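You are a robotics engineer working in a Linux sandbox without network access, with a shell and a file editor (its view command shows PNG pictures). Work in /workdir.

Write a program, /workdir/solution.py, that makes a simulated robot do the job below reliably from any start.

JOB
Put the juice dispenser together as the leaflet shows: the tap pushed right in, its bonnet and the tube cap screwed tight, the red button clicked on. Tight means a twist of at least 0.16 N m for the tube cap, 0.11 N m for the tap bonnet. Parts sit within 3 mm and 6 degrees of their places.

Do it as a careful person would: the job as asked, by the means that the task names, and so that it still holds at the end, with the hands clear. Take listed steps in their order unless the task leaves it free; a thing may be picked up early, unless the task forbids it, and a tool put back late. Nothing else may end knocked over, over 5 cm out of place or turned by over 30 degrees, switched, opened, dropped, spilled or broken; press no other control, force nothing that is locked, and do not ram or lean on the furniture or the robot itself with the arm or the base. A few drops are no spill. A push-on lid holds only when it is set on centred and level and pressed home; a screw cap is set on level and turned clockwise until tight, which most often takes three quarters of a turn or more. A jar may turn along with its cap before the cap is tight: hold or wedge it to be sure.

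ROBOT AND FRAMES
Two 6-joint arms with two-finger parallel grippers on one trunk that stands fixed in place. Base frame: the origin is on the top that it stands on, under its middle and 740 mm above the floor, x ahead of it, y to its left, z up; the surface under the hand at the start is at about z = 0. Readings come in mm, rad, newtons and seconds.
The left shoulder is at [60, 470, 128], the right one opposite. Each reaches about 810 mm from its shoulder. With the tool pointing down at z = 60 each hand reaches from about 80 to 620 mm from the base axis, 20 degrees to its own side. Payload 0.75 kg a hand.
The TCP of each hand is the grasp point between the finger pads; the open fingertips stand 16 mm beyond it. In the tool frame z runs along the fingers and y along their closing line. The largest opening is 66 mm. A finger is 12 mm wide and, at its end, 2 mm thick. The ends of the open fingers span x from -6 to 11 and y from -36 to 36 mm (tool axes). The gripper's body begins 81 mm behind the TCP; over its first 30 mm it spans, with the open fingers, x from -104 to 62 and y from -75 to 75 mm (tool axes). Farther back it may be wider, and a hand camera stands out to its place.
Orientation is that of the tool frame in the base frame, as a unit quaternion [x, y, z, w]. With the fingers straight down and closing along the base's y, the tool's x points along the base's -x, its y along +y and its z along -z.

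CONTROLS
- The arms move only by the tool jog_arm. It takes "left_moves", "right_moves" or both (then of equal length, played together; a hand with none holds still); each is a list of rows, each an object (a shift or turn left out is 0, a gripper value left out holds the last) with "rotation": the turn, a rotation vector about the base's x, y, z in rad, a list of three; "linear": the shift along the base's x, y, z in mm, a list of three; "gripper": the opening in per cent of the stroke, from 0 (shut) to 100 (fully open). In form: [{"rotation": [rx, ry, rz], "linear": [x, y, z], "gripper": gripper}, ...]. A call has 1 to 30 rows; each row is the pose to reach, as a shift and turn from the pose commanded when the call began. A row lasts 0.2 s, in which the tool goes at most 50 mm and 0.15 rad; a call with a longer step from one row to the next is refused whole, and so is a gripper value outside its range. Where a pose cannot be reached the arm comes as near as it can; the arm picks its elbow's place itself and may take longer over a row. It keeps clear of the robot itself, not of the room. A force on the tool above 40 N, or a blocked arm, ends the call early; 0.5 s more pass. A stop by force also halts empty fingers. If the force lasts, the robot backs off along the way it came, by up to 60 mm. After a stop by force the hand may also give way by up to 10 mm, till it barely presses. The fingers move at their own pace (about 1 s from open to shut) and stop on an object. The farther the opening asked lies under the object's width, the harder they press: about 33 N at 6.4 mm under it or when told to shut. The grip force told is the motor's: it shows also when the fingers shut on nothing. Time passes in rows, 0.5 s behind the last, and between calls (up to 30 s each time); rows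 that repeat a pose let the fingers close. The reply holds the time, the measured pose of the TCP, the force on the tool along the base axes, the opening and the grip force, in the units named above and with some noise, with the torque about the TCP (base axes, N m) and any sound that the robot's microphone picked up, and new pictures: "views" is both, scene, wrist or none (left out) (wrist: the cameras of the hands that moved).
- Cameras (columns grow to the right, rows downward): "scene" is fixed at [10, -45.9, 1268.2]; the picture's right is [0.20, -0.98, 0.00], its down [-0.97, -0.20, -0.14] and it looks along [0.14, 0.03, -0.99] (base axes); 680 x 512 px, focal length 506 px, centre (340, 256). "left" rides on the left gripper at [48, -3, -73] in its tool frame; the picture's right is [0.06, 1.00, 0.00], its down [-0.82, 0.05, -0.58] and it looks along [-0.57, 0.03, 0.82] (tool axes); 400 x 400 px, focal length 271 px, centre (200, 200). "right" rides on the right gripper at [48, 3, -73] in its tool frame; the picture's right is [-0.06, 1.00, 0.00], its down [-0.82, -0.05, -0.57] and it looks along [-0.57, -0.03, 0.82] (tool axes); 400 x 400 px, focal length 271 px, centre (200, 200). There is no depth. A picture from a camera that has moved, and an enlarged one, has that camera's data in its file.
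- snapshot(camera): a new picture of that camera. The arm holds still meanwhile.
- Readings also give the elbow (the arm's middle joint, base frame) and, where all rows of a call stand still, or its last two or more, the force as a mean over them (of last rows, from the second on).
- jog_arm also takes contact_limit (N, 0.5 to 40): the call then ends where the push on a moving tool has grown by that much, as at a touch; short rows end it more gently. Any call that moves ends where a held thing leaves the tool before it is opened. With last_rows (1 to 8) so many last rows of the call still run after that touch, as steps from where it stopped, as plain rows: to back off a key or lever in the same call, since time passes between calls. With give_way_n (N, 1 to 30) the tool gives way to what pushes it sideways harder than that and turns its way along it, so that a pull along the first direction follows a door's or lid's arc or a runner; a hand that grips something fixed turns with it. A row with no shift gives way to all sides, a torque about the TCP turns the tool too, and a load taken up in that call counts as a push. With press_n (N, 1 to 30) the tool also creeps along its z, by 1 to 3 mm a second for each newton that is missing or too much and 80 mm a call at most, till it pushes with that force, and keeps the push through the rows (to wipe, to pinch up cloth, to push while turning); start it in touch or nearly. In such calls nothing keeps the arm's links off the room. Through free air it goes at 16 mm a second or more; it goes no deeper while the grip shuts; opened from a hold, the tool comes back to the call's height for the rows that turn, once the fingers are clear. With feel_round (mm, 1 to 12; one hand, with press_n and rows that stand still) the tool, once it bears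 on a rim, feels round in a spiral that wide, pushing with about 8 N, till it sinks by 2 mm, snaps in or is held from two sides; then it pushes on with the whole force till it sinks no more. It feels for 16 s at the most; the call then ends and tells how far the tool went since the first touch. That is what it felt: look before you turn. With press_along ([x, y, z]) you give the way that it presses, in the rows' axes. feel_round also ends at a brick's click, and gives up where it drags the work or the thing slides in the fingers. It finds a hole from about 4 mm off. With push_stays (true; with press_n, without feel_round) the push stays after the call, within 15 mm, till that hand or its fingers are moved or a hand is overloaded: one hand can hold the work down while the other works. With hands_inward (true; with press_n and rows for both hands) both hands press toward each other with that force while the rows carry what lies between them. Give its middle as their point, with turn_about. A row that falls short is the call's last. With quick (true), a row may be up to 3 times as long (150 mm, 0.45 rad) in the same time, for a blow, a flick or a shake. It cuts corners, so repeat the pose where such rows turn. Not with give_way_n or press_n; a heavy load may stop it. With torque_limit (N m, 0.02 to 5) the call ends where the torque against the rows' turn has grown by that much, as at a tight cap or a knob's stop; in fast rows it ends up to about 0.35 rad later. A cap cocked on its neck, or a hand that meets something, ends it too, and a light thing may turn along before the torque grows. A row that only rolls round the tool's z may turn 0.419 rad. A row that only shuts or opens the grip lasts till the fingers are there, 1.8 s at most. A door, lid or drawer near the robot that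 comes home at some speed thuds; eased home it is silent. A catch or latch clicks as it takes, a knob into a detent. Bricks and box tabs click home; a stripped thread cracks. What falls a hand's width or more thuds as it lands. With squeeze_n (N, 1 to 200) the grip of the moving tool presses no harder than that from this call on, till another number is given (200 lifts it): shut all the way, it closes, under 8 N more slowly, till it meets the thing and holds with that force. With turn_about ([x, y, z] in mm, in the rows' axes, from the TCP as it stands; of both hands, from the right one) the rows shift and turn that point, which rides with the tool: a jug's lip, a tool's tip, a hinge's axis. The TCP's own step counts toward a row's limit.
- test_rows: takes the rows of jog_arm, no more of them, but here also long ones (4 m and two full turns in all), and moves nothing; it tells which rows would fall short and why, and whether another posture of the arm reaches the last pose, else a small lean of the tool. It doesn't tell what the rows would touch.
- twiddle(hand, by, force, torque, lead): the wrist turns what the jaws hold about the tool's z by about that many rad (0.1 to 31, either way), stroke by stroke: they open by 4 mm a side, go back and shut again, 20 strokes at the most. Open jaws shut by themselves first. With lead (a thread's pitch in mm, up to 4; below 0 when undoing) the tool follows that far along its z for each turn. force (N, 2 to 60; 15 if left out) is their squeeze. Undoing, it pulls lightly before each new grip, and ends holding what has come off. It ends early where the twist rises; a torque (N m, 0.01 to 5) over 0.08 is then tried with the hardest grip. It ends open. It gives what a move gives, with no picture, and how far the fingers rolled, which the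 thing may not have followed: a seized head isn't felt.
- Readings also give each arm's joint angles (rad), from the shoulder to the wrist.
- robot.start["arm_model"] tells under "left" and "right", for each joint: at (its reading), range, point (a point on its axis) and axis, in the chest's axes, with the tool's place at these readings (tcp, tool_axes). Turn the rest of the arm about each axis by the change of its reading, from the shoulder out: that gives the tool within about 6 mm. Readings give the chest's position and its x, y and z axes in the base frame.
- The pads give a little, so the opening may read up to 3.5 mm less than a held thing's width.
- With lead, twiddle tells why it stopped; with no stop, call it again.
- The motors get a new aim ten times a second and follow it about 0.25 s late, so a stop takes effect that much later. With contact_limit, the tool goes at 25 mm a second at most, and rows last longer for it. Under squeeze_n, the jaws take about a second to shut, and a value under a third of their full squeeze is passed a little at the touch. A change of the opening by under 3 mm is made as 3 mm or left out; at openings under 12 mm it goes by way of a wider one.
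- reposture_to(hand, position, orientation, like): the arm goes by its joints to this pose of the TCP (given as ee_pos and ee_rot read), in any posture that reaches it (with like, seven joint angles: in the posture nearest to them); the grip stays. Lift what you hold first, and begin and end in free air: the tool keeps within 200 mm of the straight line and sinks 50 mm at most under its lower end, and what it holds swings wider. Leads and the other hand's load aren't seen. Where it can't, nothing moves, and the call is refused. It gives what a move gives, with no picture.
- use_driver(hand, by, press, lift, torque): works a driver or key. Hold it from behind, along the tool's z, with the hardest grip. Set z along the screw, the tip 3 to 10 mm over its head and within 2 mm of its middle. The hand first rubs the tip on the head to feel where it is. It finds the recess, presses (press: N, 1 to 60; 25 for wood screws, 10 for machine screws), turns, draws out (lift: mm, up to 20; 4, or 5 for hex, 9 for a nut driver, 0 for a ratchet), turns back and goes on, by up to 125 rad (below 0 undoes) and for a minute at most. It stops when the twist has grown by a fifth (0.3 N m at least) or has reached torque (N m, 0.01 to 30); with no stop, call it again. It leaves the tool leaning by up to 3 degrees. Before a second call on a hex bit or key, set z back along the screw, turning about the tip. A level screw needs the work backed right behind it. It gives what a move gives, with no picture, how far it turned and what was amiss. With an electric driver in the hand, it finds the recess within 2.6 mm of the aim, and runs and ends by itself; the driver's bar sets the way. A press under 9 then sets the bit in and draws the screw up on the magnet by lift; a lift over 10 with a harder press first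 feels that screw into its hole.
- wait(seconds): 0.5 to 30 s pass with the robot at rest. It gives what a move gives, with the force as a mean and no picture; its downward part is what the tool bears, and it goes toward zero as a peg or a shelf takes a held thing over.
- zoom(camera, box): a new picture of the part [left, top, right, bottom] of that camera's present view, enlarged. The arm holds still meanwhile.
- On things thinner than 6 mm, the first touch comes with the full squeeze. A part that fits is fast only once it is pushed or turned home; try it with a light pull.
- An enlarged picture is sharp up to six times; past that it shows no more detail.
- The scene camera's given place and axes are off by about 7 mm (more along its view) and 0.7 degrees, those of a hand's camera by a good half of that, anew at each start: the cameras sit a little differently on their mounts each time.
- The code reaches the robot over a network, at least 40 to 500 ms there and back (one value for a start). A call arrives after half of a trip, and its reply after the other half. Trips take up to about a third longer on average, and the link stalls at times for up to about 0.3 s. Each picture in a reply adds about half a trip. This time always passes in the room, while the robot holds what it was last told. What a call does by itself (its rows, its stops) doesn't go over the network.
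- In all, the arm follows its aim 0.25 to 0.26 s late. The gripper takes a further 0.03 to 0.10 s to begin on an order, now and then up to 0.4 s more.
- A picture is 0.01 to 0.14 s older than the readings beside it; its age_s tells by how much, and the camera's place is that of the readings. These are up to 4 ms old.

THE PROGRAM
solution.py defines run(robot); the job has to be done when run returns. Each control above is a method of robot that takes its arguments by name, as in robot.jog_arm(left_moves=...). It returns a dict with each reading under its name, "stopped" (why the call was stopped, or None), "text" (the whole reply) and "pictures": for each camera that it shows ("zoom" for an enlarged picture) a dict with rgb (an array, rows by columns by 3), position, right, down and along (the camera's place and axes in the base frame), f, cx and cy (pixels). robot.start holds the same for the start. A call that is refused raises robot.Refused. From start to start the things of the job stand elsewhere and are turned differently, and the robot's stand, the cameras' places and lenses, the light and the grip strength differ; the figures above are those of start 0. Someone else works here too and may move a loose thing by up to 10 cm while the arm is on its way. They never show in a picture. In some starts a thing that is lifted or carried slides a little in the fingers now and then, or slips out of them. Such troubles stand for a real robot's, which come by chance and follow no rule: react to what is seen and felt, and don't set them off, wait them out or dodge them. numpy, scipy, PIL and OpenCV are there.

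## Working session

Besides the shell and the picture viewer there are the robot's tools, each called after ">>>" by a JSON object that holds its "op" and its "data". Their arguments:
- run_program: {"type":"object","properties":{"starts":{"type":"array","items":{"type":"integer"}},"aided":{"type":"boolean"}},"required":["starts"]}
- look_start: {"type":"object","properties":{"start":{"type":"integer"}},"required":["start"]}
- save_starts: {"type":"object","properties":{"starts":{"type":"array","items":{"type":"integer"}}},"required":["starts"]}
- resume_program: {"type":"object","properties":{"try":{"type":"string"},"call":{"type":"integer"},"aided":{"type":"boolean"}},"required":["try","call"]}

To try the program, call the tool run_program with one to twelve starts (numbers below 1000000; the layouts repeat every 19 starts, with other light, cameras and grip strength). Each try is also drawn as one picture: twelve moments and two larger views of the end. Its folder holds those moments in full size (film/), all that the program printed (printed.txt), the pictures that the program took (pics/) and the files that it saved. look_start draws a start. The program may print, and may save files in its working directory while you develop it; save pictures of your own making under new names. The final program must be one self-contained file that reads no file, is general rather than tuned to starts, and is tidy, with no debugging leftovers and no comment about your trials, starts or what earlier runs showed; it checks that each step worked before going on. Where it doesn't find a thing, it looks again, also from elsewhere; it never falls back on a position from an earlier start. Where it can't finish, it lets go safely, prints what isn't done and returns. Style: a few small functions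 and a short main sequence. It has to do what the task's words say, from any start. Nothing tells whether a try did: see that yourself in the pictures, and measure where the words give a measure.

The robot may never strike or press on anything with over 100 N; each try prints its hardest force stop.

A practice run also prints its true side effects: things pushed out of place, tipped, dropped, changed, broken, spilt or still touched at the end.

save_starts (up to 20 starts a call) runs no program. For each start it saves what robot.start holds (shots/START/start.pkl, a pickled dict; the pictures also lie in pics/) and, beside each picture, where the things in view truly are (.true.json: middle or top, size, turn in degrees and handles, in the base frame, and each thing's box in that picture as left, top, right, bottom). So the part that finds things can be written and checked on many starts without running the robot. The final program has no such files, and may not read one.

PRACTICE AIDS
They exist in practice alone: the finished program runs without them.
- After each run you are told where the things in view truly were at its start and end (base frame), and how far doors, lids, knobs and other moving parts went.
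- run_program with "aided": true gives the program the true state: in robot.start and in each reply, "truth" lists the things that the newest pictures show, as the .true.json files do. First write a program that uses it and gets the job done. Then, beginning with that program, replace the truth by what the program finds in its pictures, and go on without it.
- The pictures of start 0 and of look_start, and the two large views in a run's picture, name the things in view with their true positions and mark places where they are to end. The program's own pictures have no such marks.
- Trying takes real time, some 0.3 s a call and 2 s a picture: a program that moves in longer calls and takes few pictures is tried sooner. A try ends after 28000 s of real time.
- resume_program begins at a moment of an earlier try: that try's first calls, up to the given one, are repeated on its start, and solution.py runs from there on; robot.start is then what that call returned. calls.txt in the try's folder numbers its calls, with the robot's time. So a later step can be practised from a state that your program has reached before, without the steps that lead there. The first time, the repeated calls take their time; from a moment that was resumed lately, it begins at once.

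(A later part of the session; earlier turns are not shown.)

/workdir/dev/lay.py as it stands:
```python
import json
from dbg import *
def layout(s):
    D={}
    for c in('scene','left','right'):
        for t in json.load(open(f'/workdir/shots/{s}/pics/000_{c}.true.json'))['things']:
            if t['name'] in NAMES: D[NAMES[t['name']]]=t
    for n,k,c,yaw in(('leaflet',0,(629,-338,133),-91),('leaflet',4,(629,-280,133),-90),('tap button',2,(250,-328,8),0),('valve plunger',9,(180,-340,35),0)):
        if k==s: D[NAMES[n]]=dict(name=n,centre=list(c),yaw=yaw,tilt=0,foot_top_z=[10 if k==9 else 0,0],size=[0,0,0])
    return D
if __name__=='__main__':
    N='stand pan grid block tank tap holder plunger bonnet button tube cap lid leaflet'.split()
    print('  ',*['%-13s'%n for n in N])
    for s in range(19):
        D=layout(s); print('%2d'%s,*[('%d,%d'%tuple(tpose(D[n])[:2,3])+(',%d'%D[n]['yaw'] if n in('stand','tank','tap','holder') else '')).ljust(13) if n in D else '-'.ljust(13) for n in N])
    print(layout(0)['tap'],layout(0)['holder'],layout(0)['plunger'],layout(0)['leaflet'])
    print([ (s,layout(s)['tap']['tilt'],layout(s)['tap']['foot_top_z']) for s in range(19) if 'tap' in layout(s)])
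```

```bash
cd /workdir; cat src/g_steps.py src/h_main.py
```

```text
# ---------------------------------------------------------------- fitting the parts

# Where a part ends in its parent, and how much it can shift there. The heights are counted from that place along the
# way out: where the hand looks, where the part meets the opening, how far it slides in freely, and where it is let go.
# Then the push that it gets, and the things that guide it there.
Seat = namedtuple('Seat', 'parent place play looks mouth free rest force marks')
SWING = adjoint(shift(y=TAP_OUT)) @ spread(1.5, 0.5, 0.003, 0.05) @ adjoint(shift(y=TAP_OUT)).T
SNUG = spread(1, 1, 0.015, 0.01)
SEATS = {
    'pan': Seat('stand', shift(0, -122.1, 6), SNUG, (36, 18), 6, 1, 0, 0, ['stand']),
    'grid': Seat('pan', shift(z=4), SNUG, (43, 25), 13, 2, 0, 0, ['stand']),
    'block': Seat('stand', shift(z=112), SNUG, (53, 35), 23, 0, 0, 3, ['stand']),
    'tank': Seat('stand', shift(z=135), spread(1.2, 0.3, 0.002, 0.04), (36,), 12, 0, 0, 3, ['stand']),
    'tap': Seat('tank', shift(0, -TAP_OUT, SPIGOT_HEIGHT), SWING + SNUG, (50, 33), 21, 10, 0, 4, ['stand', 'tank']),
    'plunger': Seat('tap', shift(z=-6.3), spread(1, 0.7, 0.04, 0.01), (55, 42), 29.3, 0, 0, 2, ['tap']),
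    'bonnet': Seat('tap', shift(z=11), SNUG, (58, 42), 20, 12.4, 6, 5, ['tap', 'plunger']),
    'button': Seat('tap', shift(z=32), SNUG, (37, 21), 12, 4, 0, 32, ['tap', 'plunger']),
    'tube': Seat('tank', shift(z=4), spread(1, 1.5, 0.02, 0.01), (132, 60, 28), 17, 0, 0, 3, ['stand', 'tank']),
    'cap': Seat('tube', shift(z=108), SNUG, (40, 24), 12, 6, 6, 4, ['tube']),
    'lid': Seat('tank', shift(z=112), SNUG, (45, 25), 8, 0, 0, 8, ['stand', 'tank']),
}
ON_TAP = ('plunger', 'bonnet', 'button')
DITHER = [0.9 * np.sqrt(k) * np.array([np.cos(2.4 * k), np.sin(2.4 * k)]) for k in range(9)]


def seat_of(cell, thing):
    """The pose in which the part belongs, and the way out of it."""
    seat = SEATS[thing.name]
    pose = cell.things[seat.parent].pose
    if thing.name != 'tap':
        return pose @ seat.place, pose[:3, Z]
    if thing.base:
        # A fitted tap shows better than the clear tank how that is turned.
        x, y, _ = apply(inv(pose), thing.pose[:3, 3])
        pose = pose @ turn(Z, np.arctan2(x, -y))
    return pose @ seat.place, -pose[:3, Y]


def nearest_turn(thing, pose):
    return min(pose @ thing.handle.turns, key=lambda turned: apart(turned, thing.pose)[1])


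def expect_seated(cell, thing, doubt=0):
    pose = nearest_turn(thing, seat_of(cell, thing)[0])
    if thing.name == 'tank':
        pose = pose @ turn(Z, heading(inv(pose) @ thing.pose) / 2)
    cell.expect(thing, pose, SEATS[thing.name].play + spread(doubt, doubt, 0, 0))


def misfit(cell, thing, height):
    """How far a part is beside its seat, how far above the given height, and by what angle it is askew."""
    pose, out = seat_of(cell, thing)
    offset = thing.pose[:3, 3] - pose[:3, 3]
    if thing.round:
        angle = np.arccos(min(thing.pose[:3, Z] @ pose[:3, Z], 1))
    else:
        angle = apart(thing.pose, nearest_turn(thing, pose))[1]
    return norm(np.cross(offset, out)), offset @ out - height, angle


def look_at_seat(cell, arm, thing, afresh):
    """Measures the things that guide a part, which may have shifted, and the part if it is held."""
    seat = SEATS[thing.name]
    view = cell.hand_view(arm, seat_of(cell, thing)[0][:3, 3] + 25 * UP, 2 if thing.name in ON_TAP else 1)
    if arm.held:
        check_hold(cell, view, arm)
    seen = []
    for mark in (cell.things[name] for name in seat.marks):
        if afresh and mark.name in SEATS:
            expect_seated(cell, mark, 1)
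        seen.append(cell.sight(view, mark))
    return view if seen[0] or seen[-1] else None


def clear_look(cell, arm, tool):
    """The tool pose beside the given one from which the camera sees most of what is around the held part's seat."""
    (seat, out), target, lens = seat_of(cell, arm.held), cell.things[SEATS[arm.held.name].parent], arm.lens
    ways = np.outer(np.cos(circle(8)), seat[:3, X]) + np.outer(np.sin(circle(8)), np.cross(out, seat[:3, X]))
    steps = np.concatenate([0 * ways[:1]] + [r * ways for r in (12, 24, 36, 52)])
    poses = np.array([shift(*step) @ tool for step in steps])
    cost, shown = effort(cell, arm, poses, [], arm.gap, load=arm.load), []
    for pose in poses:
        into = inv(pose @ cell.survey.mount(lens.stance))
        lens.blockers = [(other.model, into @ (pose @ arm.grip if other is arm.held else other.pose))
                         for other in cell.known(but=[target]) if other is arm.held or other.base]
        points = apply(target.pose, lens.project(target.model, into @ target.pose)[0])
        shown.append(np.sum(1 / (1 + (norm(points - seat[:3, 3], axis=1) / 50) ** 4)))
    return poses[np.argmin(0.2 * cost + norm(steps, axis=1) / 150 - np.array(shown) / max(*shown, 1))]


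def tool_over(cell, arm, spin, height, aside=(0, 0)):
    """The tool pose that holds the part at this height over its seat; a part for the stem is kept in line with it."""
    thing = arm.held
    pose, out = seat_of(cell, thing)
    if 'plunger' in SEATS[thing.name].marks:
        stem = apply(inv(pose) @ cell.things['plunger'].pose, 50 * UP)
        pose = pose @ shift(*stem[:2] * np.clip((height - 8) / 6, thing.name == 'button', 1))
    tool = shift(*height * out) @ pose @ spin @ inv(arm.grip)
    across = tool[:3, Y] - out * (tool[:3, Y] @ out)
    return shift(*aside[0] * np.cross(across, out) + aside[1] * across) @ tool


def enter(cell, arm, spin, aside):
    """Feels the held part into its opening, and pushes it home or centres it there; tells whether it went."""
    seat = SEATS[arm.held.name]
    out = seat_of(cell, arm.held)[1]
    arm.glide(tool_over(cell, arm, spin, seat.looks[-1]))
    arm.glide(tool_over(cell, arm, spin, seat.mouth + 8, aside), 5)
    arm.settle(tool_over(cell, arm, spin, seat.mouth + 3, aside), 0.45 + np.abs(out))
    drag = max(arm.force @ out, 2)
    for height in max(seat.mouth - 7.5, seat.free), seat.free:
        goal = tool_over(cell, arm, spin, height, aside)
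        arm.slide(goal, -out)
        arm.push(goal, -out, drag + 4, -2.5, PLAY)
        if -arm.error(goal)[:3] @ out > 3.5:
            return False
    goal = tool_over(cell, arm, spin, seat.rest, aside)
    if seat.force:
        arm.push(goal, -out, min(seat.force + max(arm.force @ out, 0), 35), 6)
    else:
        arm.settle(tool_over(cell, arm, spin, 1), (0.7, 0.7, 1))
    return -arm.error(goal)[:3] @ out < 3 and (cell.snapped or arm.held.name != 'button')


def measure(cell, arm, thing, covariance, doubt=0):
    """Measures a part and the things that guide it from several sides; tells whether it showed."""
    marks, pose = [cell.things[name] for name in SEATS[thing.name].marks if name != 'plunger'], thing.pose
    for mark in marks:
        if mark.name in SEATS:
            expect_seated(cell, mark, doubt)
        elif thing.name == 'tap':
            cell.expect(mark, mark.pose, on_table(mark.pose, 4, 0.03))
    cell.expect(thing, pose, covariance)
    return inspect(cell, arm, marks + [thing])


def line_up(cell, arm, spin, heights):
    """Measures how the held part stands to its seat from these heights; tells whether both showed."""
    thing, seen = arm.held, False
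    if thing.name in WATCHED:
        arm.glide(tool_over(cell, arm, spin, heights[-1]), 8)
        seen = measure(cell, arm.other, thing, spread(4, 4, 0.03, 0.04), 3)
        if seen:
            arm.grip = inv(arm.pose) @ thing.pose
        return seen
    for k, height in enumerate(heights):
        arm.glide(tool_over(cell, arm, spin, height), 8)
        arm.glide(clear_look(cell, arm, tool_over(cell, arm, spin, height)))
        seen |= bool(look_at_seat(cell, arm, thing, k == 0))
    return seen


def insert(cell, arm, spin):
    """Brings the held part to its seat by sight, trying a little to each side if it does not go in."""
    thing = arm.held
    seat = SEATS[thing.name]
    cell.travel(arm, tool_over(cell, arm, spin, seat.looks[0]))
    arm.way_out = seat_of(cell, thing)[1]
    if thing.name == 'tap':
        check_hold(cell, cell.hand_view(arm), arm)
    for attempt, aside in enumerate(DITHER):
        if not line_up(cell, arm, spin, seat.looks[-1:] if attempt else seat.looks):
            raise Trouble(f'the {thing.name} does not show at its place')
        if enter(cell, arm, spin, aside):
            return
        arm.relax()
    arm.glide(tool_over(cell, arm, spin, seat.looks[0]), 8)
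    raise Trouble(f'the {thing.name} does not go in')


def is_seated(cell, arm, thing, height):
    """Looks whether the part sits at this height over its seat."""
    seat = SEATS[thing.name]
    seen, thing.base = measure(cell, arm, thing, seat.play + spread(1.5, 1.7, 0.025, 0.02)), cell.things[seat.parent]
    beside, above, askew = misfit(cell, thing, height)
    seated = seen and beside < 4.5 and abs(above) < 2.5 and askew < (0.06 if thing.name == 'pan' else 0.1)
    if not (seen if thing.name == 'tap' else seated):
        thing.base = None
    return seated


def brace(cell, arm, busy):
    """Holds the tank down at the back of its rim, with shut fingers, clear of the other arm's postures."""
    slants = np.radians(np.arange(-50, 51, 10))
    poses = cell.things['tank'].pose @ np.array(
        [turn(Z, side) @ shift(0, 63.5, 120) @ turn(Z, slant) @ turn(X, PI / 2 + 0.36) @ turn(Z, roll) @ shift(x, 0, 8)
         for side in np.radians([45, -45, 55, -55]) for roll, x in ((PI / 2, 11.3), (-PI / 2, -15.7)) for slant in slants])
    cost = effort(cell, arm, shift(z=14) @ poses, [25 * UP], 0) + 0.5 * np.tile(np.abs(slants), 8)
    ok = np.isfinite(cost)
    room = np.min([arm.room_beside(joints_for(arm.side, poses[ok]), q) for q in busy], axis=0, initial=np.inf)
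    cost[ok] += np.where(room > 0, 0.05 * np.maximum(40 - room, 0), np.inf)
    if np.isinf(cost.min()):
        raise Trouble(f'the {arm.name} arm cannot hold the tank down')
    pose = poses[cost.argmin()]
    cell.travel(arm, shift(z=35) @ pose, 0)
    arm.glide(shift(z=14) @ pose)
    arm.settle(shift(z=12) @ pose, (2, 2, 2))
    arm.glide(shift(z=6) @ pose, 3)
    arm.push(pose, -UP, max(arm.force[Z], 0) + 18, 12)


def withdraw(cell, arm):
    """Lifts the hand off whatever it touches and parks the arm."""
    if np.abs(arm.joints - REST).max() > 0.1:
        arm.relax()
        clear = shift(*30 * arm.way_out) @ arm.pose
        if cell.clearance(arm, arm.joints, load=arm.load) < 8 and slack(joints_for(arm.side, clear)) > -0.1:
            arm.glide(clear)
        cell.travel(arm, REST)


def approach(cell, thing):
    """The pose in which a part belongs, and the offsets from it that it comes by."""
    (goal, out), looks = seat_of(cell, thing), SEATS[thing.name].looks
    return goal, np.outer([looks[-1], looks[0]], out)


def fit(cell, thing):
    """Fetches a part, sets it in its place and checks it."""
    seat = SEATS[thing.name]
    if misfit(cell, thing, 0)[0] < 5 and is_seated(cell, nearest_arm(cell, thing), thing, seat.rest):
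        return
    _, arm, _, spin = fetch(cell, thing, *approach(cell, thing), [cell.right] if thing.name in ON_TAP else cell.arms)
    if thing.name in ON_TAP:
        tools = [tool_over(cell, arm, spin, height) for height in (0, *seat.looks)]
        brace(cell, arm.other, joints_for(arm.side, np.array(tools)))
    insert(cell, arm, spin)
    if thing.name == 'tap':
        arm.way_out = -arm.pose[:3, Z]
    release(cell, arm, 31, tool_over(cell, arm, spin, 0) if thing.name == 'tap' else None)
    withdraw(cell, arm.other)
    if not is_seated(cell, arm, thing, seat.rest):
        raise Trouble(f'the {thing.name} does not sit in its place')


# ---------------------------------------------------------------- bringing the stand within reach

# Where the left hand reaches tap and tube from straight above, with the stand's front toward the robot or away from it.
WORKPLACES = shift(252, 61) @ turn(Z, -PI / 2), shift(195, 60) @ turn(Z, PI / 2)
RING_PINCHES = np.concatenate([turn(Z, side) @ shift(y=69) @ half @ from_above(143, TILTS[:7])
                               for side in np.radians(np.arange(-150, 151, 15)) for half in turns(2)])
# The point of the stand about which its friction on the table acts, and how far that friction is spread.
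FOOT_CENTRE, FOOT_RADIUS = np.array([0, -30, 0]), 90


def workplace(cell):
    return min(WORKPLACES, key=lambda pose: apart(pose, cell.things['stand'].pose)[1])


def clear_the_way(cell, stand):
    """Moves loose parts out of the path along which the stand is to be drawn."""
    path = [(stand.model[:1], pose) for pose in between(stand.pose, workplace(cell), 30, 0.1)]
    for thing in cell.known():
        if thing.handle and not thing.base:
            points = apply(thing.pose, SURFACE[thing.name]) * (1, 1, 0)
            if min(distance(model, pose, points).min() for model, pose in path) < 25:
                move_aside(cell, thing, path)


def drag(cell, arm, stand, goal):
    """Draws the stand by its ring toward the goal, pinching where it will turn as it should."""
    pinches = stand.pose @ RING_PINCHES
    moves = (goal @ RING_PINCHES - pinches)[:, :3, 3] * (1, 1, 0)
    levers = (pinches[:, :3, 3] - apply(stand.pose, FOOT_CENTRE)) * (1, 1, 0)
    yaws = np.cross(levers, moves)[:, Z] / (FOOT_RADIUS ** 2 + (levers ** 2).sum(1))
    cost = 10 * np.abs(yaws - to_vector(goal @ inv(stand.pose))[5]) + np.arccos(-pinches[:, Z, Z].clip(-1, 1))
    cost += effort(cell, arm, pinches, [40 * UP], 26, [stand])
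    cost += effort(cell, arm, goal @ RING_PINCHES, [40 * UP], 26, [stand])
    if np.isinf(cost.min()):
        raise Trouble('the stand is out of reach')
    pinch, move, yaw = RING_PINCHES[cost.argmin()], moves[cost.argmin()], yaws[cost.argmin()]
    cell.travel(arm, shift(z=40) @ stand.pose @ pinch, 26)
    spot(cell, arm, stand)
    arm.glide(shift(z=5) @ stand.pose @ pinch)
    arm.settle(stand.pose @ pinch, (1.5, 1.5, 1))
    start = arm.pose
    arm.set_gap(0)
    for share in np.linspace(0, 1, int(norm(move) / 20) + 2)[1:]:
        arm.push(nudged(start, share * np.r_[move, 0, 0, yaw]), move / norm(move), 33, 0)
    arm.relax()
    drawn = arm.pose @ inv(start) @ stand.pose
    cell.put(stand, shift(*drawn[:2, 3], stand.pose[Z, 3]) @ turn(Z, heading(drawn)))
    arm.set_gap(26)
    arm.glide(shift(z=45) @ arm.pose)
    next(views_of(cell, arm, apply(stand.pose, np.array([0, -30, 80])), (260, 340), 1), None)
    spot(cell, arm, stand)


def bring_near(cell, stand):
    """Draws the stand, a short way at a time, to where the screw caps can be turned."""
    clear_the_way(cell, stand)
    for _ in range(12):
        goal = workplace(cell)
        length, angle = apart(stand.pose, goal)
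        if length < 10 and angle < 0.15:
            return withdraw(cell, cell.left)
        drag(cell, cell.left, stand, between(stand.pose, goal, 80, 0.4)[0])
    raise Trouble('the stand does not come within reach')


def fit_in_stand(cell, thing):
    """Fits a part where the stand is, if an arm can; else draws the stand near and takes the tank out of the way."""
    stand, tank = cell.things['stand'], cell.things['tank']
    if misfit(cell, thing, 0)[0] > 30 and best_carry(cell, thing, thing.pose, *approach(cell, thing)).cost > 5:
        bring_near(cell, stand)
        goal, offsets = approach(cell, thing)
        if apart(tank.pose, goal)[0] < 230 and np.isinf(best_carry(cell, thing, thing.pose, goal, offsets).cost):
            move_aside(cell, tank, [([Tube(130, 0, 10)], goal)])
    fit(cell, thing)


# ---------------------------------------------------------------- screwing

def free_rolls(cell, arm, foot, gap):
    """The longest run of postures, in clockwise order, in which the upright hand can be around a cap with its foot there."""
    q = np.tile(joints_for(arm.side, shift(*foot) @ from_above(9, [0], 0)[0]), (113, 1))
    q[:, 5] = -arm.side * np.linspace(-2.8, 2.8, len(q))
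    near = [other for other in cell.known() if norm(other.pose[:2, 3] - foot[:2]) < 10 and other.name != 'tank']
    free = (slack(q) > -0.1) & (cell.clearance(arm, q, gap, near) > 3.5)
    runs = np.split(np.arange(len(q)), np.flatnonzero(np.diff(free)) + 1)
    run = max(runs, key=lambda run: free[run].sum() - 0.02 * abs(run.mean() - len(q) / 2))
    if free[run].sum() < 8:
        raise Trouble('there is no room to turn the hand')
    return q[run]


def straddle(cell, arm, thing):
    """Brings the open, upright fingers around a fitted part; returns the postures through which they can turn it."""
    rolls = free_rolls(cell, arm, thing.pose[:3, 3], opening(thing, 9))
    for offset in (0, 18 * arm.side, 36), (0, 0, 22):
        cell.travel(arm, shift(*offset) @ chain(arm.side, rolls[len(rolls) // 2])[-1], opening(thing, 12))
        view = look_at_seat(cell, arm, thing, True) or cell.hand_view(arm)
        cell.expect(thing, thing.pose, spread(2, 2, 0.02, 0.01))
        if not cell.sight(view, thing):
            raise Trouble(f'the {thing.name} does not show')
        rolls = free_rolls(cell, arm, thing.pose[:3, 3], opening(thing, 9))
    tool = chain(arm.side, rolls[len(rolls) // 2])[-1]
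    arm.settle(shift(z=20) @ tool, (1, 1, 3))
    arm.glide(shift(z=3) @ tool, 5)
    return rolls


def regrip(cell, arm, thing, tool):
    """Opens the fingers around the thing, takes them to the tool pose and shuts them."""
    arm.relax()
    arm.set_gap(opening(thing, 9))
    arm.follow([joints_for(arm.side, tool)])
    arm.settle(tool, (0.8, 0.8, 1))
    arm.set_gap(0)
    if abs(arm.gap + 1.5 - thing.handle.width) > 4:
        raise Trouble(f'the fingers miss the {thing.name}')


def leave(cell, arm, thing):
    """Lets go of a screwed part and checks that it is right down."""
    arm.relax()
    arm.set_gap(opening(thing, 9))
    arm.glide(shift(z=25) @ arm.pose)
    expect_seated(cell, thing)
    if not is_seated(cell, arm, thing, 0):
        raise Trouble(f'the {thing.name} is not right down')


def tighten(arm, tool, span, torque, force=None):
    """Turns the gripped part clockwise from the tool pose by up to the span; tells whether it took the torque."""
    turned, twist = 0.0, 0.0
    while turned < span - 0.02:
        step = min(0.07 if twist > 0.08 or force else 0.22, span - turned)
        arm.bear(tool @ turn(Z, turned), tool @ turn(Z, turned + step), force)
        turned, twist = turned + step, arm.twist()
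        if twist > torque - 0.04 and arm.twist(4) > torque:
            return True
    return False


def screw_bonnet(cell, bonnet):
    arm = cell.left
    rolls = straddle(cell, arm, bonnet)
    tool, span = chain(arm.side, rolls[0])[-1], abs(rolls[-1, 5] - rolls[0, 5])
    left = max(misfit(cell, bonnet, 0)[1], 0)
    for turned in np.arange(0, 10 * PI, span):
        regrip(cell, arm, bonnet, shift(z=-min(turned / PI, left)) @ tool)
        if tighten(arm, shift(z=-min(turned / PI, left)) @ tool, span, 0.18):
            return leave(cell, arm, bonnet)
    raise Trouble('the bonnet does not come tight')


def wedge(cell, arm, cap, tool):
    """Leans the tube till its foot jams in the socket and turns the cap on; tells whether it came tight."""
    foot = cell.things['tube'].pose[:3, 3]
    inward = SHOULDER[arm.side] - foot
    pivot = shift(*foot) @ turn(Z, np.arctan2(inward[Y], inward[X])) @ shift(x=20)
    leans = pivot @ turn(Y, np.radians([0, 0, 0, 0, 3, 6, 8, 10, 11, 12, 13])) @ inv(pivot) @ tool
    regrip(cell, arm, cap, tool)
    for last, pose in zip(leans, leans[1:]):
        arm.bear(last, pose, 12)
    tight = tighten(arm, leans[-1], 1.1, 0.23, 12)
    arm.relax()
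    leans = leans[:2:-1] @ turn(Z, to_vector(inv(leans[-1]) @ arm.pose)[5])
    for last, pose in zip(leans, leans[1:]):
        arm.bear(last, pose, 8)
    return tight


def screw_cap(cell, cap):
    """Runs the cap down while pressing the tube against its socket, and then tightens it with the tube wedged."""
    arm = cell.left
    rolls = straddle(cell, arm, cap)
    left, span = max(misfit(cell, cap, 0)[1], 0), abs(rolls[-1, 5] - rolls[0, 5])
    for turned in np.arange(0, 4.6 * PI, span):
        tool = shift(z=-min(1.5 * turned / PI, left)) @ chain(arm.side, rolls[0])[-1]
        regrip(cell, arm, cap, tool)
        poses = tool @ turn(Z, np.r_[0, 0, np.arange(0, span, 0.4)])
        for last, pose in zip(poses, poses[1:]):
            arm.bear(last, pose, 13)
            if arm.twist() > 0.2:
                break
    tool = shift(z=-left) @ chain(arm.side, rolls[np.abs(rolls[:, 5] - 0.4 * arm.side).argmin()])[-1]
    if not any(wedge(cell, arm, cap, tool) for _ in range(10)):
        raise Trouble('the cap does not come tight')
    leave(cell, arm, cap)


# ---------------------------------------------------------------- the tap

def push_home(cell, tap):
    """Takes the fitted tap from above, pushes it right in and swings the tank to the middle of its notch."""
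    arm, stand = cell.left, cell.things['stand']

    def tool():
        rolls = free_rolls(cell, arm, apply(tap.pose, 11 * UP), 46)
        return chain(arm.side, rolls[len(rolls) // 2])[-1]

    cell.travel(arm, shift(z=50) @ tool(), 46)
    cell.sight(cell.hand_view(arm, tap.pose[:3, 3], 2), tap)
    arm.settle(shift(z=40) @ tool(), (1.5, 1.5, 6))
    arm.glide(shift(z=4) @ tool(), 6)
    arm.settle(tool(), (1, 1, 1.5))
    arm.set_gap(0)
    out = seat_of(cell, tap)[1]
    arm.push(arm.pose, -out, max(arm.force @ out, 3) + 8, 20)
    arm.relax()
    cell.put(tap, seat_of(cell, tap)[0])
    aside = apply(inv(stand.pose), tap.pose[:3, 3])[X]
    start, goal = arm.pose, shift(*-aside * stand.pose[:3, X]) @ tool()
    goal[:3, :3] = (start @ turn(Z, aside / TAP_OUT))[:3, :3]
    arm.settle(goal, (1, 1, 3))
    arm.relax()
    arm.set_gap(46)
    arm.glide(shift(z=45) @ arm.pose)
    cell.put(tap.base, stand.pose @ SEATS['tank'].place)
    cell.put(tap, tap.base.pose @ SEATS['tap'].place)


def fit_tap(cell, tap):
    """Fits the tap; one that already sticks in its spigot only needs pushing home."""
    if not tap.base:
        return fit(cell, tap)
    square_up(cell, tap)


def square_up(cell, tap):
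    """Works the tap till it is seen to be right in and in the middle of the stand's front."""
    for _ in range(3):
        seated = is_seated(cell, cell.left, tap, 0)
        if not tap.base:
            raise Trouble('the tap does not show in its spigot')
        aside = apply(inv(cell.things['stand'].pose), tap.pose[:3, 3])[X]
        if seated and abs(aside) < 2.2 and misfit(cell, tap, 0)[1] < 1.8:
            return
        push_home(cell, tap)
    raise Trouble('the tap does not stay right in and straight')


def check_tap(cell, tap):
    """Squares up the finished tap, which the screwing may have drawn out or swung aside."""
    tap.model = WHOLE_TAP
    for name in ON_TAP:
        cell.things[name].pose = cell.things[name].base = None
    cell.put(tap, cell.things['stand'].pose @ SEATS['tank'].place @ SEATS['tap'].place)
    square_up(cell, tap)


# ---------------------------------------------------------------- the job

def free_hands(cell):
    """Lays down what the hands still hold and parks the arms."""
    for arm in sorted(cell.arms, key=lambda arm: not arm.held):
        arm.relax()
        if not (arm.held and arm.gap > arm.held.handle.width - 6 and cell.sight_held(cell.hand_view(arm), arm, 0.2)):
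            arm.held = None
            arm.set_gap(arm.gap + 12)
        withdraw(cell, arm)
    for arm in cell.arms:
        if arm.held:
            lay_by(cell, arm)


def recover(cell):
    """Frees the hands after a mishap and finds out where the stand and the thing last handled have got to."""
    free_hands(cell)
    stand, thing = cell.things['stand'], cell.focus
    cell.expect(stand, stand.pose, on_table(stand.pose, 10, 0.08))
    views = views_of(cell, nearest_arm(cell, stand), apply(stand.pose, np.array([0, -30, 80])), (300, 400), 2)
    if not sum(cell.sight(view, stand) for view in views):
        find(cell, stand)
    park(cell)
    if thing is not stand:
        cell.expect(thing, thing.pose, spread(4, 3, 0.06, 0.08))
        if not inspect(cell, nearest_arm(cell, thing), [thing]):
            find(cell, thing)


def persist(cell, action, thing):
    """Does a step and parks the arms, starting over when it goes wrong."""
    cell.focus = thing
    for attempt in range(5):
        try:
            if attempt:
                recover(cell)
                park(cell)
            action(cell, thing)
            return park(cell)
        except Trouble as trouble:
            print(f'{thing.name}: {trouble}')
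    raise Trouble(f'too much goes wrong with the {thing.name}')


def park(cell):
    for arm in cell.arms:
        withdraw(cell, arm)


STEPS = [('fit the drip pan', fit_in_stand, 'pan'), ('fit the drip grid', fit_in_stand, 'grid'),
         ('fit the cooling block', fit_in_stand, 'block'), ('bring the stand within reach', bring_near, 'stand'),
         ('fit the tank', fit, 'tank'), ('push the tap in', fit_tap, 'tap'), ('fit the plunger', fit, 'plunger'),
         ('set the bonnet on', fit, 'bonnet'), ('screw the bonnet tight', screw_bonnet, 'bonnet'),
         ('click the button on', fit, 'button'), ('fit the ice tube', fit, 'tube'),
         ('set the cap on', fit, 'cap'), ('screw the cap tight', screw_cap, 'cap'),
         ('square the tap up', check_tap, 'tap'), ('put the lid on', fit, 'lid')]


def let_go(cell):
    """Frees the hands; what cannot be laid on a free spot is lowered onto whatever is below it."""
    with suppress(Trouble):
        free_hands(cell)
    for arm in cell.arms:
        with suppress(Trouble):
            if arm.held:
                arm.push(shift(z=-arm.pose[Z, 3]) @ arm.pose, -UP, 14, 0)
                release(cell, arm, 50)


def run(robot):
    cell, to_do = Cell(robot), list(STEPS)
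    try:
        look_around(cell)
        while to_do:
            _, action, name = to_do[0]
            persist(cell, action, cell.things[name])
            to_do.pop(0)
    except Trouble as trouble:
        let_go(cell)
        print(f'Stopped: {trouble}. Not done:', ', '.join(step[0] for step in to_do))
```

```bash
cd /workdir/dev; ls; cat full.py; cat ed.py; cat build.py; cat sm lg; cat rp.py; cat t16.py
```

```text
__pycache__
build.py
conv.py
dbg.py
dbg_old.py
dims.py
e1.py
e2.py
e3.py
e4.py
e5.py
ed.py
ex.py
fits.py
full.py
kin.py
lay.py
lg
lib0.py
m1.txt
m2.txt
meas.py
mock.py
old_solution_collect.py
plot.py
rect.py
rp.py
sc.py
scenes.py
self1.py
self2.py
self3.py
self4.py
self5.py
self6.py
selfBF.pkl
sheet.py
showlog.py
sm
sol.py
sol_old.py
t1.py
t10.py
t11.py
t12.py
t13.py
t14.py
t15.py
t16.py
t17.py
t18.py
t19.py
t2.pkl
t2.py
t20.py
t21.py
t22.py
t23.py
t24.py
t25.py
t3.pkl
t3.py
t4.py
t5.py
t6.py
t7.py
t8.py
t9.py
tune.py
vis0.py
import sys; sys.path.insert(0,'/workdir/dev')
from dbg import *
def run(robot):
    S.keep=True; drive(robot,patience=7)
import os; os.chdir('/workdir/src')
def edit(p,*pairs):
    s=open(p).read()
    for a,b in zip(pairs[::2],pairs[1::2]):
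        assert s.count(a)==1,(p,a,s.count(a)); s=s.replace(a,b)
    open(p,'w').write(s)
def swap(p,start,end,new):
    s=open(p).read(); a=s.index(start); b=s.index(end,a+1) if end else len(s); open(p,'w').write(s[:a]+new+s[b:])
import glob
open('/workdir/dev/sol.py','w').write(''.join(open(f).read() for f in sorted(glob.glob('/workdir/src/*.py'))))
#!/bin/bash
# sm RUNPREFIX : one-screen summary
for d in /workdir/runs/$1*; do echo "## $(basename $d) $(grep ^END $d/log.txt)"
awk '/=== STEP/{s=$3} /XXXX/{sub(/\[.*/,"");print "  s" s, $0} /< enter False/{print "  s" s " enter False"} /STOP: [^N]/{print "  s" s, substr($0,1,110)} /Error/{print} /heard/&&!/snap/{sub(/.*heard/,"");print "  s" s " heard" substr($0,1,40)}' $d/log.txt | uniq -c | cut -c6-150 | head -${2:-12}; done
#!/bin/bash
# lg RUN from to [all]
f=$(ls -d /workdir/runs/*$1* | tail -1)/log.txt
awk -v a="$2" -v b="$3" '$0~a{p=1} p&&$0~b&&n>0{exit} p{n++;print}' $f | { if [ -n "$4" ]; then cat; else grep -v "^   \. " | grep -v "withdraw"; fi; } | sed 's/  */ /g; s/\[ /[/g; s/ real [0-9]*//' | cut -c1-200
import sys,pickle,glob,numpy as np,cv2
from sol import *
import sol
from dbg import vec,tpose
def load(run,k):
    d=pickle.load(open(glob.glob('/workdir/runs/%s*/fit/p%03d_*.pkl'%(run,k))[0] if isinstance(k,int) else k,'rb'))
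    v=View.__new__(View); v.rgb,v.f,v.centre=d['rgb'],d['f'],d['centre']; v.size=np.array(v.rgb.shape[1::-1])
    v.image=cv2.GaussianBlur(16*np.sqrt(v.rgb.astype(np.float32)+8),(0,0),.7); v.mask=d['mask'].astype(np.uint8)
    v.blockers=[(MODELS[n],p) for n,p in d['blockers']]; v.maps=None
    return d,v
if __name__=='__main__':
    d,v=load(sys.argv[1],int(sys.argv[2])); g,c,m=d['guess'],d['cov'],MODELS[d['name']]
    sp=g[:3,:3]@c[:3,:3]@g[:3,:3].T; r=int(3*np.sqrt(sp[0,0]+sp[1,1])*v.f/max(g[2,3],50)); print('radius',r,np.sqrt(np.diag(c)).round(3))
    for j in [None]+likely_shifts(v,m,g,min(r,90)):
        f=Fit(v,m,g,c,r if j is None else r/3+3,j); print(j,'%.2f %.1f'%(f.score,f.surprise),vec(inv(g)@f.pose))
    for rr in 3,5,7:
        f=Fit(v,m,g,c,rr); print('reach',rr,'%.2f %.1f'%(f.score,f.surprise),vec(inv(g)@f.pose))
import mock
from mock import *
g=Cell.travel
def travel(self,arm,goal,gap=None):
    try: g(self,arm,goal,gap)
    except Trouble:
        q = goal if goal.ndim == 1 else joints_for(arm.side, goal)
        ld=arm.held and (arm.held,arm.grip)
        print('from',arm.pose[:3,3],np.degrees(arm.joints),'to',chain(arm.side,q)[-1][:3,3],np.degrees(q),'rooms',self.clearance(arm,np.array([arm.joints,q]),max(arm.gap,gap or 0),load=ld),'held',arm.held and arm.held.name)
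        for t in self.known():
            r=self.clearance(arm,np.array([arm.joints,q]),max(arm.gap,gap or 0),but=[o for o in self.known() if o is not t],load=ld)
            if r.min()<14: print('   ',t.name,r)
        raise
Cell.travel=travel
for s in sys.argv[1:]: go(int(s))
```

```bash
cd /workdir; ls; ls tries 2>/dev/null | tail -20; df -h . | tail -1; cd dev; python3 lay.py
```

```text
dev
pics
runs
shots
solution.py
src
src_old
start0
tool_a.py
tool_layouts.py
/dev/vda        252G  6.3G   75G   8% /
   stand         pan           grid          block         tank          tap           holder        plunger       bonnet        button        tube          cap           lid           leaflet      
 0 298,-8,88     176,210       243,354       270,510       430,201,-122  268,-364,2    194,-242,-72  185,-282      121,9         350,-421      451,-146      308,-145      442,-293      629,-338     
 1 408,-25,-77   178,-92       167,119       127,285       368,290,95    181,-393,89   270,-305,-90  249,-340      278,-176      98,-336       410,-194      340,-190      418,-360      624,-321     
 2 328,41,95     213,259       426,453       275,420       417,260,43    68,-273,-84   202,-152,-94  179,-186      309,-100      250,-328      469,-140      397,-89       392,-323      619,-216     
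 3 294,3,96      345,457       269,258       218,457       508,229,47    89,-76,-109   265,-213,-85  247,-249      170,-170      154,-333      440,-158      387,-258      396,-374      629,-250     
 4 412,0,-88     385,202       227,157       277,345       592,246,60    192,-26,-152  234,-232,-77  221,-271      331,-133      165,-341      456,-172      338,-248      398,-418      629,-280     
 5 428,2,-87     146,101       179,314       450,429       404,250,47    289,-421,-134 284,-252,-79  270,-291      211,-121      86,-204       423,-146      327,-131      433,-276      619,-336     
 6 418,5,-79     200,200       447,391       233,351       524,207,139   301,-154,-162 213,-262,-91  192,-297      198,-127      173,-385      429,-166      354,-155      370,-319      627,-265     
 7 240,-20,87    302,157       153,356       79,166        372,335,-54   35,-174,56    227,-314,-93  205,-348      167,-177      244,-478      483,-41       359,-176      368,-323      575,-320     
 8 431,-3,-92    230,147       375,187       256,479       523,210,177   34,-244,-13   272,-309,-86  253,-345      81,-106       184,-347      440,-130      260,-176      420,-281      627,-261     
 9 339,-61,-89   46,238        105,54        336,100       490,183,16    174,-176,-42  205,-308,-98  180,-340      67,-216       63,-315       378,-204      303,-183      362,-339      579,-330     
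10 386,-34,-85   171,253       520,298       277,350       498,144,103   83,-230,126   233,-331,-94  210,-364      158,-68       337,-523      423,-222      301,-215      367,-341      570,-353     
11 394,6,-95     162,106       251,210       137,323       392,271,-11   169,-375,-37  282,-263,-93  259,-297      183,-110      136,-247      450,-119      296,-127      380,-451      601,-291     
12 300,94,88     250,311       282,479       142,191       437,304,2     437,-162,154  206,-208,-117 171,-230      110,40        362,-451      426,-77       188,-55       374,-317      578,-213     
13 333,-16,93    176,165       301,243       233,411       495,167,-108  153,-135,-22  285,-267,-90  264,-302      203,22        97,-296       428,-131      271,-153      432,-259      628,-300     
14 313,-39,-85   344,381       107,125       223,166       402,195,43    89,-177,151   223,-323,-92  201,-357      249,-226      331,-503      409,-200      341,-228      351,-351      568,-354     
15 350,50,-90    266,395       411,517       4,175         483,229,-109  146,-94,170   225,-245,-89  204,-280      118,-8        12,-243       349,-135      220,-87       353,-270      550,-274     
16 258,-27,-103  481,12        195,154       174,347       380,324,-27   349,-502,29   167,-317,-112 135,-342      168,-184      185,-425      467,-103      336,-194      360,-320      565,-388     
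17 554,63,-88    200,231       155,16        251,441       413,270,141   292,66,-90    238,-242,-96  214,-275      176,-137      95,-332       442,-169      332,-40       368,-388      629,-280     
18 421,5,-73     177,-2        309,251       166,259       449,349,61    224,-446,-28  270,-255,-90  249,-290      81,-177       174,-338      430,-182      358,-209      412,-371      629,-280     
{'name': 'tap body', 'centre': [290.0, -359.0, 12.0], 'size': [25.0, 68.0, 56.0], 'yaw': 2.0, 'tilt': 90, 'foot_top_z': [-1.0, 25.0]} {'name': 'tap holder', 'centre': [194.0, -242.0, 14.0], 'size': [110.0, 80.0, 29.0], 'yaw': -72.0, 'tilt': 0, 'foot_top_z': [0.0, 29.0], 'box': [0, 0, 82, 35]} {'name': 'valve plunger', 'centre': [185.0, -282.0, 35.0], 'size': [12.0, 12.0, 50.0], 'yaw': -72.0, 'tilt': 0, 'foot_top_z': [10.0, 60.0]} {'name': 'leaflet', 'centre': [629, -338, 133], 'yaw': -91, 'tilt': 0, 'foot_top_z': [0, 0], 'size': [0, 0, 0]}
[(0, 90, [-1.0, 25.0]), (1, 90, [-1.0, 25.0]), (2, 90, [-1.0, 25.0]), (3, 90, [-1.0, 25.0]), (4, 90, [-1.0, 25.0]), (5, 90, [-1.0, 25.0]), (6, 90, [-1.0, 25.0]), (7, 90, [-1.0, 25.0]), (8, 90, [-1.0, 25.0]), (9, 90, [-1.0, 25.0]), (10, 90, [-1.0, 25.0]), (11, 90, [-1.0, 25.0]), (12, 90, [-1.0, 25.0]), (13, 90, [-1.0, 25.0]), (14, 90, [-1.0, 25.0]), (15, 90, [-1.0, 25.0]), (16, 90, [-1.0, 25.0]), (17, 90, [-1.0, 25.0]), (18, 90, [-1.0, 25.0])]
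```

```bash
cd /workdir/dev; cat dbg.py; cat mock.py | head -120; cat fits.py; ls ../runs | tail -12
```

```text
import sys,pickle,time,os,traceback; sys.path.insert(0,'/workdir/dev')
import numpy as np, cv2, sol
from sol import *
np.set_printoptions(precision=1,suppress=True,linewidth=220)
NAMES={'dispenser stand':'stand','drip pan':'pan','drip grid':'grid','cooling block':'block','juice tank':'tank','tap body':'tap','valve plunger':'plunger','ice tube':'tube','tank lid':'lid','tap bonnet':'bonnet','tap button':'button','tube cap':'cap','tap holder':'holder','leaflet':'leaflet'}
class S: keep=False; calls=0; n=0; truth={}; log=None; t0=time.time(); cell=None; quiet=0; depth=0; t=0; step=0; last=''
def log(*a):
    if S.log is None: S.log=open('log.txt','a')
    print(*a,file=S.log,flush=True)
def tpose(t):
    n=NAMES[t['name']]; M=shift(*t['centre'])@turn(Z,np.radians(t['yaw']))
    if n=='tap': return M@(turn(Z,-PI/2)@turn(Y,PI/2) if t['tilt']>45 else np.eye(4))@shift(0,-22,4.3)
    M[2,3]=t['foot_top_z'][0] if t['tilt']<1 else t['centre'][2]-t['size'][2]/2
    return M@shift(y={'stand':44.3,'tank':11.3}.get(n,0))
def note(reply):
    for t in reply.get('truth') or []:
        if t['name'] in NAMES: S.truth[NAMES[t['name']]]=t
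def vec(M):
    v=to_vector(M); return np.r_[v[:3],np.degrees(v[3:])]
def overlay(view,model,pose,text='',scale=1.5):
    im=cv2.resize(((view.rgb/255.)**.7*255).astype(np.uint8),None,fx=scale,fy=scale,interpolation=cv2.INTER_CUBIC)
    own,pts,uv,n,_=view.project(model,pose,5)
    for u,v in (uv+.5)*scale-.5: cv2.circle(im,(int(round(u*8)),int(round(v*8))),7,(0,255,0),-1,cv2.LINE_AA,3)
    cv2.putText(im,text,(3,16),0,.55,(255,0,255),1,cv2.LINE_AA); return im
def dump(im,name=''):
    os.makedirs('fit',exist_ok=True); cv2.imwrite('fit/%03d_%s.jpg'%(S.n,name),im[...,::-1],[1,85]); S.n+=1
def wrap(cls,name,after):
    f=getattr(cls,name)
    def g(*a,**k):
        r=f(*a,**k); after(r,*a,**k); return r
    setattr(cls,name,g)
def on_call(r,cell,control,**k):
    S.calls+=1; note(r); S.cell=cell; S.t=r.get('time_s',S.t)
    extra=' / '.join(l for l in r['text'].split('\n') if l.strip() and not l.startswith(('left_','right_','chest','time_s','truth','pictures')) and 'joints allow a turn' not in l and not l.startswith('stops so far'))
    if control in('snapshot','zoom'): log('   . #%d'%S.calls,control,k['camera']); return
    arms=[a for a in cell.arms if a.name+'_moves' in k or k.get('hand')==a.name] or cell.arms
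    for a in arms:
        rows=k.get(a.name+'_moves',[])
        log('   . #%d t%.0f'%(S.calls,S.t),control[:4],a.name[0],len(rows),'g%.0f'%(rows[0]['gripper']*.66) if rows and 'gripper' in rows[0] else '',a.pose[:3,3],'F',a.force.round(),'M',a.moment.tolist(),'gap',a.gap,'lead %.0f'%apart(a.command,a.reading)[0],{x:y for x,y in k.items() if 'moves' not in x} or '')
    if r.get('stopped') or extra: log('  !! #%d'%S.calls,'STOP:',r.get('stopped'),'|',extra[:400])
def report(kind,ok,cell,view,thing,fit,guess):
    W=cell.survey.camera(view.stance)[0]@fit.pose; e=''
    if thing.name in S.truth:
        Tp=tpose(S.truth[thing.name]); e='vs truth %s'%(vec(inv(Tp)@W) if not thing.round else np.r_[W[:3,3]-Tp[:3,3],np.degrees(W[:2,2]),S.truth[thing.name]['tilt']])
    log('  fit %d %s %s %s %s score %.2f n %d sur %.1f moved'%(S.n,kind,'ok' if ok else 'FAIL','lr'[view.stance.side<0],thing.name,fit.score,fit.count,getattr(fit,'surprise',-1)),vec(inv(guess)@fit.pose),e)
    if S.keep:
        os.makedirs('fit',exist_ok=True); pickle.dump(dict(name=thing.name,rgb=view.rgb,f=view.f,centre=view.centre,mask=view.mask.astype(bool),blockers=[(next((n for n in MODELS if MODELS[n] is m),'tap'),p) for m,p in view.blockers],guess=guess,cov=S.fits[0][2],pose=fit.pose,camera=cell.survey.camera(view.stance)[0],truth=S.truth.get(thing.name),held=kind=='held'),open('fit/p%03d_%s.pkl'%(S.n,thing.name),'wb'))
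    dump(overlay(view,thing.model,fit.pose,'%d %s %s %.2f'%(S.n,kind,thing.name,fit.score),1.5),thing.name)
def trace(mod,name):
    f=getattr(mod,name)
    def g(*a,**k):
        log('%s> %s'%('-'*S.depth,name),*[x.name for x in a if hasattr(x,'name')],'#%d t%.0f real %.0f'%(S.calls,S.t,time.time()-S.t0)); S.depth+=1
        try: r=f(*a,**k)
        except Trouble as e:
            if S.last is not e: log('XXXX',name,'raised:',e,[fr.name for fr in traceback.extract_tb(e.__traceback__) if fr.name!='g'][:8]); S.last=e
            raise
        finally: S.depth-=1
        if isinstance(r,(bool,np.bool_)): log('%s< %s'%('-'*S.depth,name),r)
        return r
    setattr(mod,name,g)
def truth(cell,*names):
    for n in names:
        if n in S.truth:
            t=S.truth[n]; par=SEATS[n].parent if n in SEATS else None
            log('  TRUTH',n,t['centre'],'yaw',t['yaw'],'tilt',t['tilt'],t['foot_top_z'],'in seat',vec(inv(tpose(S.truth[par])@SEATS[n].place)@tpose(t)) if par in S.truth else '')
def checkpoint(cell,name):
    robot,cell.robot=cell.robot,None
    for a in cell.arms: a.lens.maps=None; a.lens.blockers=[]
    pickle.dump((cell,S.calls,S.truth),open(name+'.pkl','wb')); cell.robot=robot
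    log('CHECKPOINT',name,'call',S.calls)
def restore(robot,path):
    cell,S.calls,S.truth=pickle.load(open('/workdir/runs/'+path+'.pkl','rb')); cell.robot=robot; S.cell=cell
    for t in cell.things.values():
        new=Thing(t.name); new.__dict__.update({k:v for k,v in t.__dict__.items() if k not in('model','handle')}); t.__dict__.update(new.__dict__)
    return cell
def install():
    wrap(Cell,'call',on_call); S.fits=[]
    wrap(Cell,'match',lambda fit,cell,view,thing,guess,cov: S.fits.append((fit,guess,cov)))
    sight,held=Cell.sight,Cell.sight_held
    wrap(Arm,'follow',lambda r,a,path,*x,**k: log('   . follow err',(chain(a.side,np.array(path[-1]))[-1]-a.pose)[:3,3],'bias',a.bias))
    st=Arm.settle
    def settle(a,goal,*x):
        n=S.calls; st(a,goal,*x); log('   . settle',S.calls-n,a.error(goal)*(1,1,1,57.3,57.3,57.3))
    Arm.settle=settle
    def s1(cell,view,thing,*a,**k):
        S.fits=[]; ok=sight(cell,view,thing,*a,**k)
        if S.fits: report('rest',ok,cell,view,thing,*S.fits[-1][:2])
        return ok
    def s2(cell,view,arm,*a,**k):
        S.fits=[]; ok=held(cell,view,arm,*a,**k)
        if S.fits: report('held',ok,cell,view,arm.held,max(zip(S.fits,sol.SLIDES),key=lambda f:f[0][0].score-f[1][2]*CLARITY.get(arm.held.name,1))[0][0],S.fits[0][1]); log('        ',[round(f[0].score,2) for f in S.fits])
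        return ok
    Cell.sight,Cell.sight_held=s1,s2
    def on_line(r,cell,arm,*a):
        t=arm.held; par=SEATS[t.name].parent
        if t.name in WATCHED and t.name in S.truth:
            tip=shift(y=55*(t.name=='tap')); log('  line_up',t.name,vec(inv(cell.things[par].pose@SEATS[t.name].place@tip)@t.pose@tip),'true',vec(inv(tpose(S.truth[par])@SEATS[t.name].place@tip)@tpose(S.truth[t.name])@tip))
    wrap(sol,'line_up',on_line)
    def on_search(r,cell,views,things):
        for t in things:
            if t.pose is None: log('  search',t.name,'MISSING'); continue
            e=t.pose[:3,3]-tpose(S.truth[t.name])[:3,3] if t.name in S.truth else ''
            log('  search',t.name,t.pose[:3,3],'yaw %.0f'%np.degrees(heading(t.pose)),'err',e)
    wrap(sol,'search',on_search)
    wrap(sol,'is_seated',lambda r,cell,arm,thing,h: (log('  misfit',np.array(sol.misfit(cell,thing,h))*(1,1,57.3)),truth(cell,thing.name)))
    for n in S.TRACE.split():
        if hasattr(sol,n): trace(sol,n)
S.TRACE='look_around station_views search find calibrate pick release put_down move move_aside fetch enter insert is_seated lay_by brace withdraw drag straddle regrip leave tighten wedge recover fit push_home let_go'
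def drive(robot,resume=None,stop=99,patience=2):
    rec=sol.recover; S.troubles=0
    def recover(cell):
        S.troubles+=1
        if S.troubles>patience: raise Trouble('x')
        rec(cell)
    sol.recover=recover
    install(); note(robot.start); first=0
    if resume:
        cell=restore(robot,resume); first=int(resume.split('ck')[-1]); sol.Cell=lambda r: cell
        if first>=0: sol.look_around=lambda c: None
    def stepper(k,text,action):
        def act(cell,thing):
            if S.step<=k and S.depth==0: checkpoint(cell,'ck%d'%k); S.step=k+1
            log('=== STEP',k,text,'#%d t%.0f real %.0f'%(S.calls,S.t,time.time()-S.t0))
            return action(cell,thing)
        return act
    sol.STEPS=[(t,stepper(k,t,a),n) for k,(t,a,n) in enumerate(sol.STEPS)][first:stop]
    try: sol.run(robot)
    except Exception: log(traceback.format_exc()); print(traceback.format_exc()[-600:]); raise
    if S.cell: checkpoint(S.cell,'ck%d'%min(stop,first+len(sol.STEPS)))
    log('END #%d t%.0f real %.0f'%(S.calls,S.t,time.time()-S.t0))
import sys,pickle,time,traceback,json
import numpy as np, sol
from sol import *
from dbg import tpose,vec
from lay import layout

np.set_printoptions(precision=1,suppress=True,linewidth=200)
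class Robot:
    class Refused(Exception): pass
    def __init__(s): s.start=pickle.load(open('/workdir/shots/0/start.pkl','rb'))
OUT=[]; ROOM=[99,'']
def jog(self,poses,gap=None):
    q=joints_for(self.side,poses[-1])
    if np.isnan(q).any(): OUT.append('[unreachable]'); return False
    self.reading=self.command=poses[-1]; self.q=q; self.force=np.zeros(3)
    if gap is not None: self.gap=gap or max(0,self.cell.things[CUR[0]].handle.width-1.5 if CUR[0] in HANDLES and self.side==CUR[1] else 0)
    if self.held: self.held.pose=self.pose@self.grip
    return True
CUR=['',1]
sol.lags=lambda side,q: (0,0)
Arm.jog=jog
def toread(a,goal): return chain(a.side,joints_for(a.side,goal)-a.cell.survey.offsets(a.side))[-1]
def push(self,goal,way,force,beyond=4,step=3): self.jog([toread(self,goal)]); self.cell.snapped=True
Arm.push=push
def bear(self,last,goal,force=None): self.jog([toread(self,goal)]); self.n=getattr(self,'n',0)+1
Arm.bear=bear
Arm.twist=lambda self,readings=1: .3 if self.n%40>37 else 0
Cell.hand_view=lambda self,arm,point=None,zoom=2: arm.lens
Cell.sight=lambda self,view,thing,least=0: True
Cell.sight_held=lambda self,view,arm,least=0: True
def wrapf(name,f):
    g=getattr(sol,name)
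    def h(*a,**k): f(*a,**k); return g(*a,**k)
    setattr(sol,name,h)
def onpick(cell,arm,thing,grasp):
    CUR[:]=thing.name,arm.side; P=thing.pose@grasp
    OUT.append('%s:%s lean %d'%(thing.name,arm.name[0],round(np.degrees(np.arccos(min(1,-P[2,2]))))))
wrapf('pick',onpick)
wrapf('put_down',lambda c,a,p: OUT.append('->(%d,%d)'%tuple(p[:2,3])))
wrapf('enter',lambda c,a,s,d: OUT.append('q6 %d sl %.2f rm %.0f'%(np.degrees(a.q[5]),slack(a.q),c.clearance(a,joints_for(a.side,tool_over(c,a,s,0)),but=[a.held],padding=15)+15)))
wrapf('drag',lambda c,a,s,g: (OUT.append('d'),CUR.__setitem__(0,'')))
def onregrip(c,a,t,tool): CUR[:]=t.name,a.side
wrapf('regrip',onregrip)
fr=sol.free_rolls
def free_rolls(c,a,t,g):
    r=fr(c,a,t,g); m='rolls %d..%d'%tuple(np.degrees(r[[0,-1],5]))
    if OUT[-1]!=m: OUT.append(m)
    return r
sol.free_rolls=free_rolls
wrapf('square_up',lambda c,t: sol.push_home(c,t))
vp=sol.viewpoints
def viewpoints(c,a,p,d,n,r):
    qs=vp(c,a,p,d,n,r)
    if a.other.held or len(qs)<n:
        e=[(chain(a.side,q)[-1]@shift(*HAND_CAMERA))[:3,3]-p for q in qs]; OUT.append('eye '+' '.join('(%d,%d)'%tuple(np.degrees(np.arctan2(v[:2],v[2]))) for v in e))
    return qs
sol.viewpoints=viewpoints
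def go(s):
    c=Cell(Robot()); D=layout(s%19); T=c.things; T['clutter'].pose=None
    for n in D: c.expect(T[n],tpose(D[n]),spread(1,1,.01,.01))
    T['plunger'].base=T['holder']
    if s>=19:
        rg=np.random.default_rng(s)
        for k in 0,12: c.survey.errors[k:k+6]=rg.normal(size=6)*[.012,.012,.012,.04,.035,.005]
    for a in c.arms: a.jog([chain(a.side,REST)[-1]])
    t=time.time(); OUT.clear()
    for text,action,name in STEPS:
        try: action(c,T[name]); park(c)
        except Trouble as e:
            OUT.append('!!!! %s: %s (line %s)'%(text,e,[f.name for f in traceback.extract_tb(e.__traceback__)][1:])); break
        OUT.append('|')
    print(s,'%.0fs'%(time.time()-t),' '.join(OUT),flush=True); return c
if __name__=='__main__':
    for s in map(int,sys.argv[1:]): go(s)
import sys,glob,cv2,numpy as np
run,idx=sys.argv[1],eval(sys.argv[2]); cols=int(sys.argv[3]) if len(sys.argv)>3 else 3; size=int(sys.argv[4]) if len(sys.argv)>4 else 500
run=sorted(glob.glob('/workdir/runs/*'+run+'*'))[-1]
ims=[]
for i in idx:
    f=glob.glob(run+'/fit/%03d_*'%i)
    if not f: continue
    im=cv2.imread(f[0]); h,w=im.shape[:2]; im=im[:,(w-h)//2:(w+h)//2] if w>h and len(sys.argv)<6 else im
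    im=cv2.resize(im,(size*im.shape[1]//im.shape[0],size),interpolation=cv2.INTER_AREA); cv2.putText(im,f[0].split('/')[-1][:-4],(3,size-6),0,.5,(0,255,255),1,cv2.LINE_AA); ims.append(im)
w=max(i.shape[1] for i in ims); ims=[np.pad(i,((0,0),(0,w-i.shape[1]),(0,0))) for i in ims]; cols=min(cols,len(ims))
while len(ims)%cols: ims.append(ims[0]*0)
cv2.imwrite('/workdir/pics/a.png',np.vstack([np.hstack(ims[i:i+cols]) for i in range(0,len(ims),cols)]))
076_start76
076_start81
076_start87
076_start88
077_start78
077_start80
077_start81
077_start88
078_start78
078_start79
078_start81
078_start82
```

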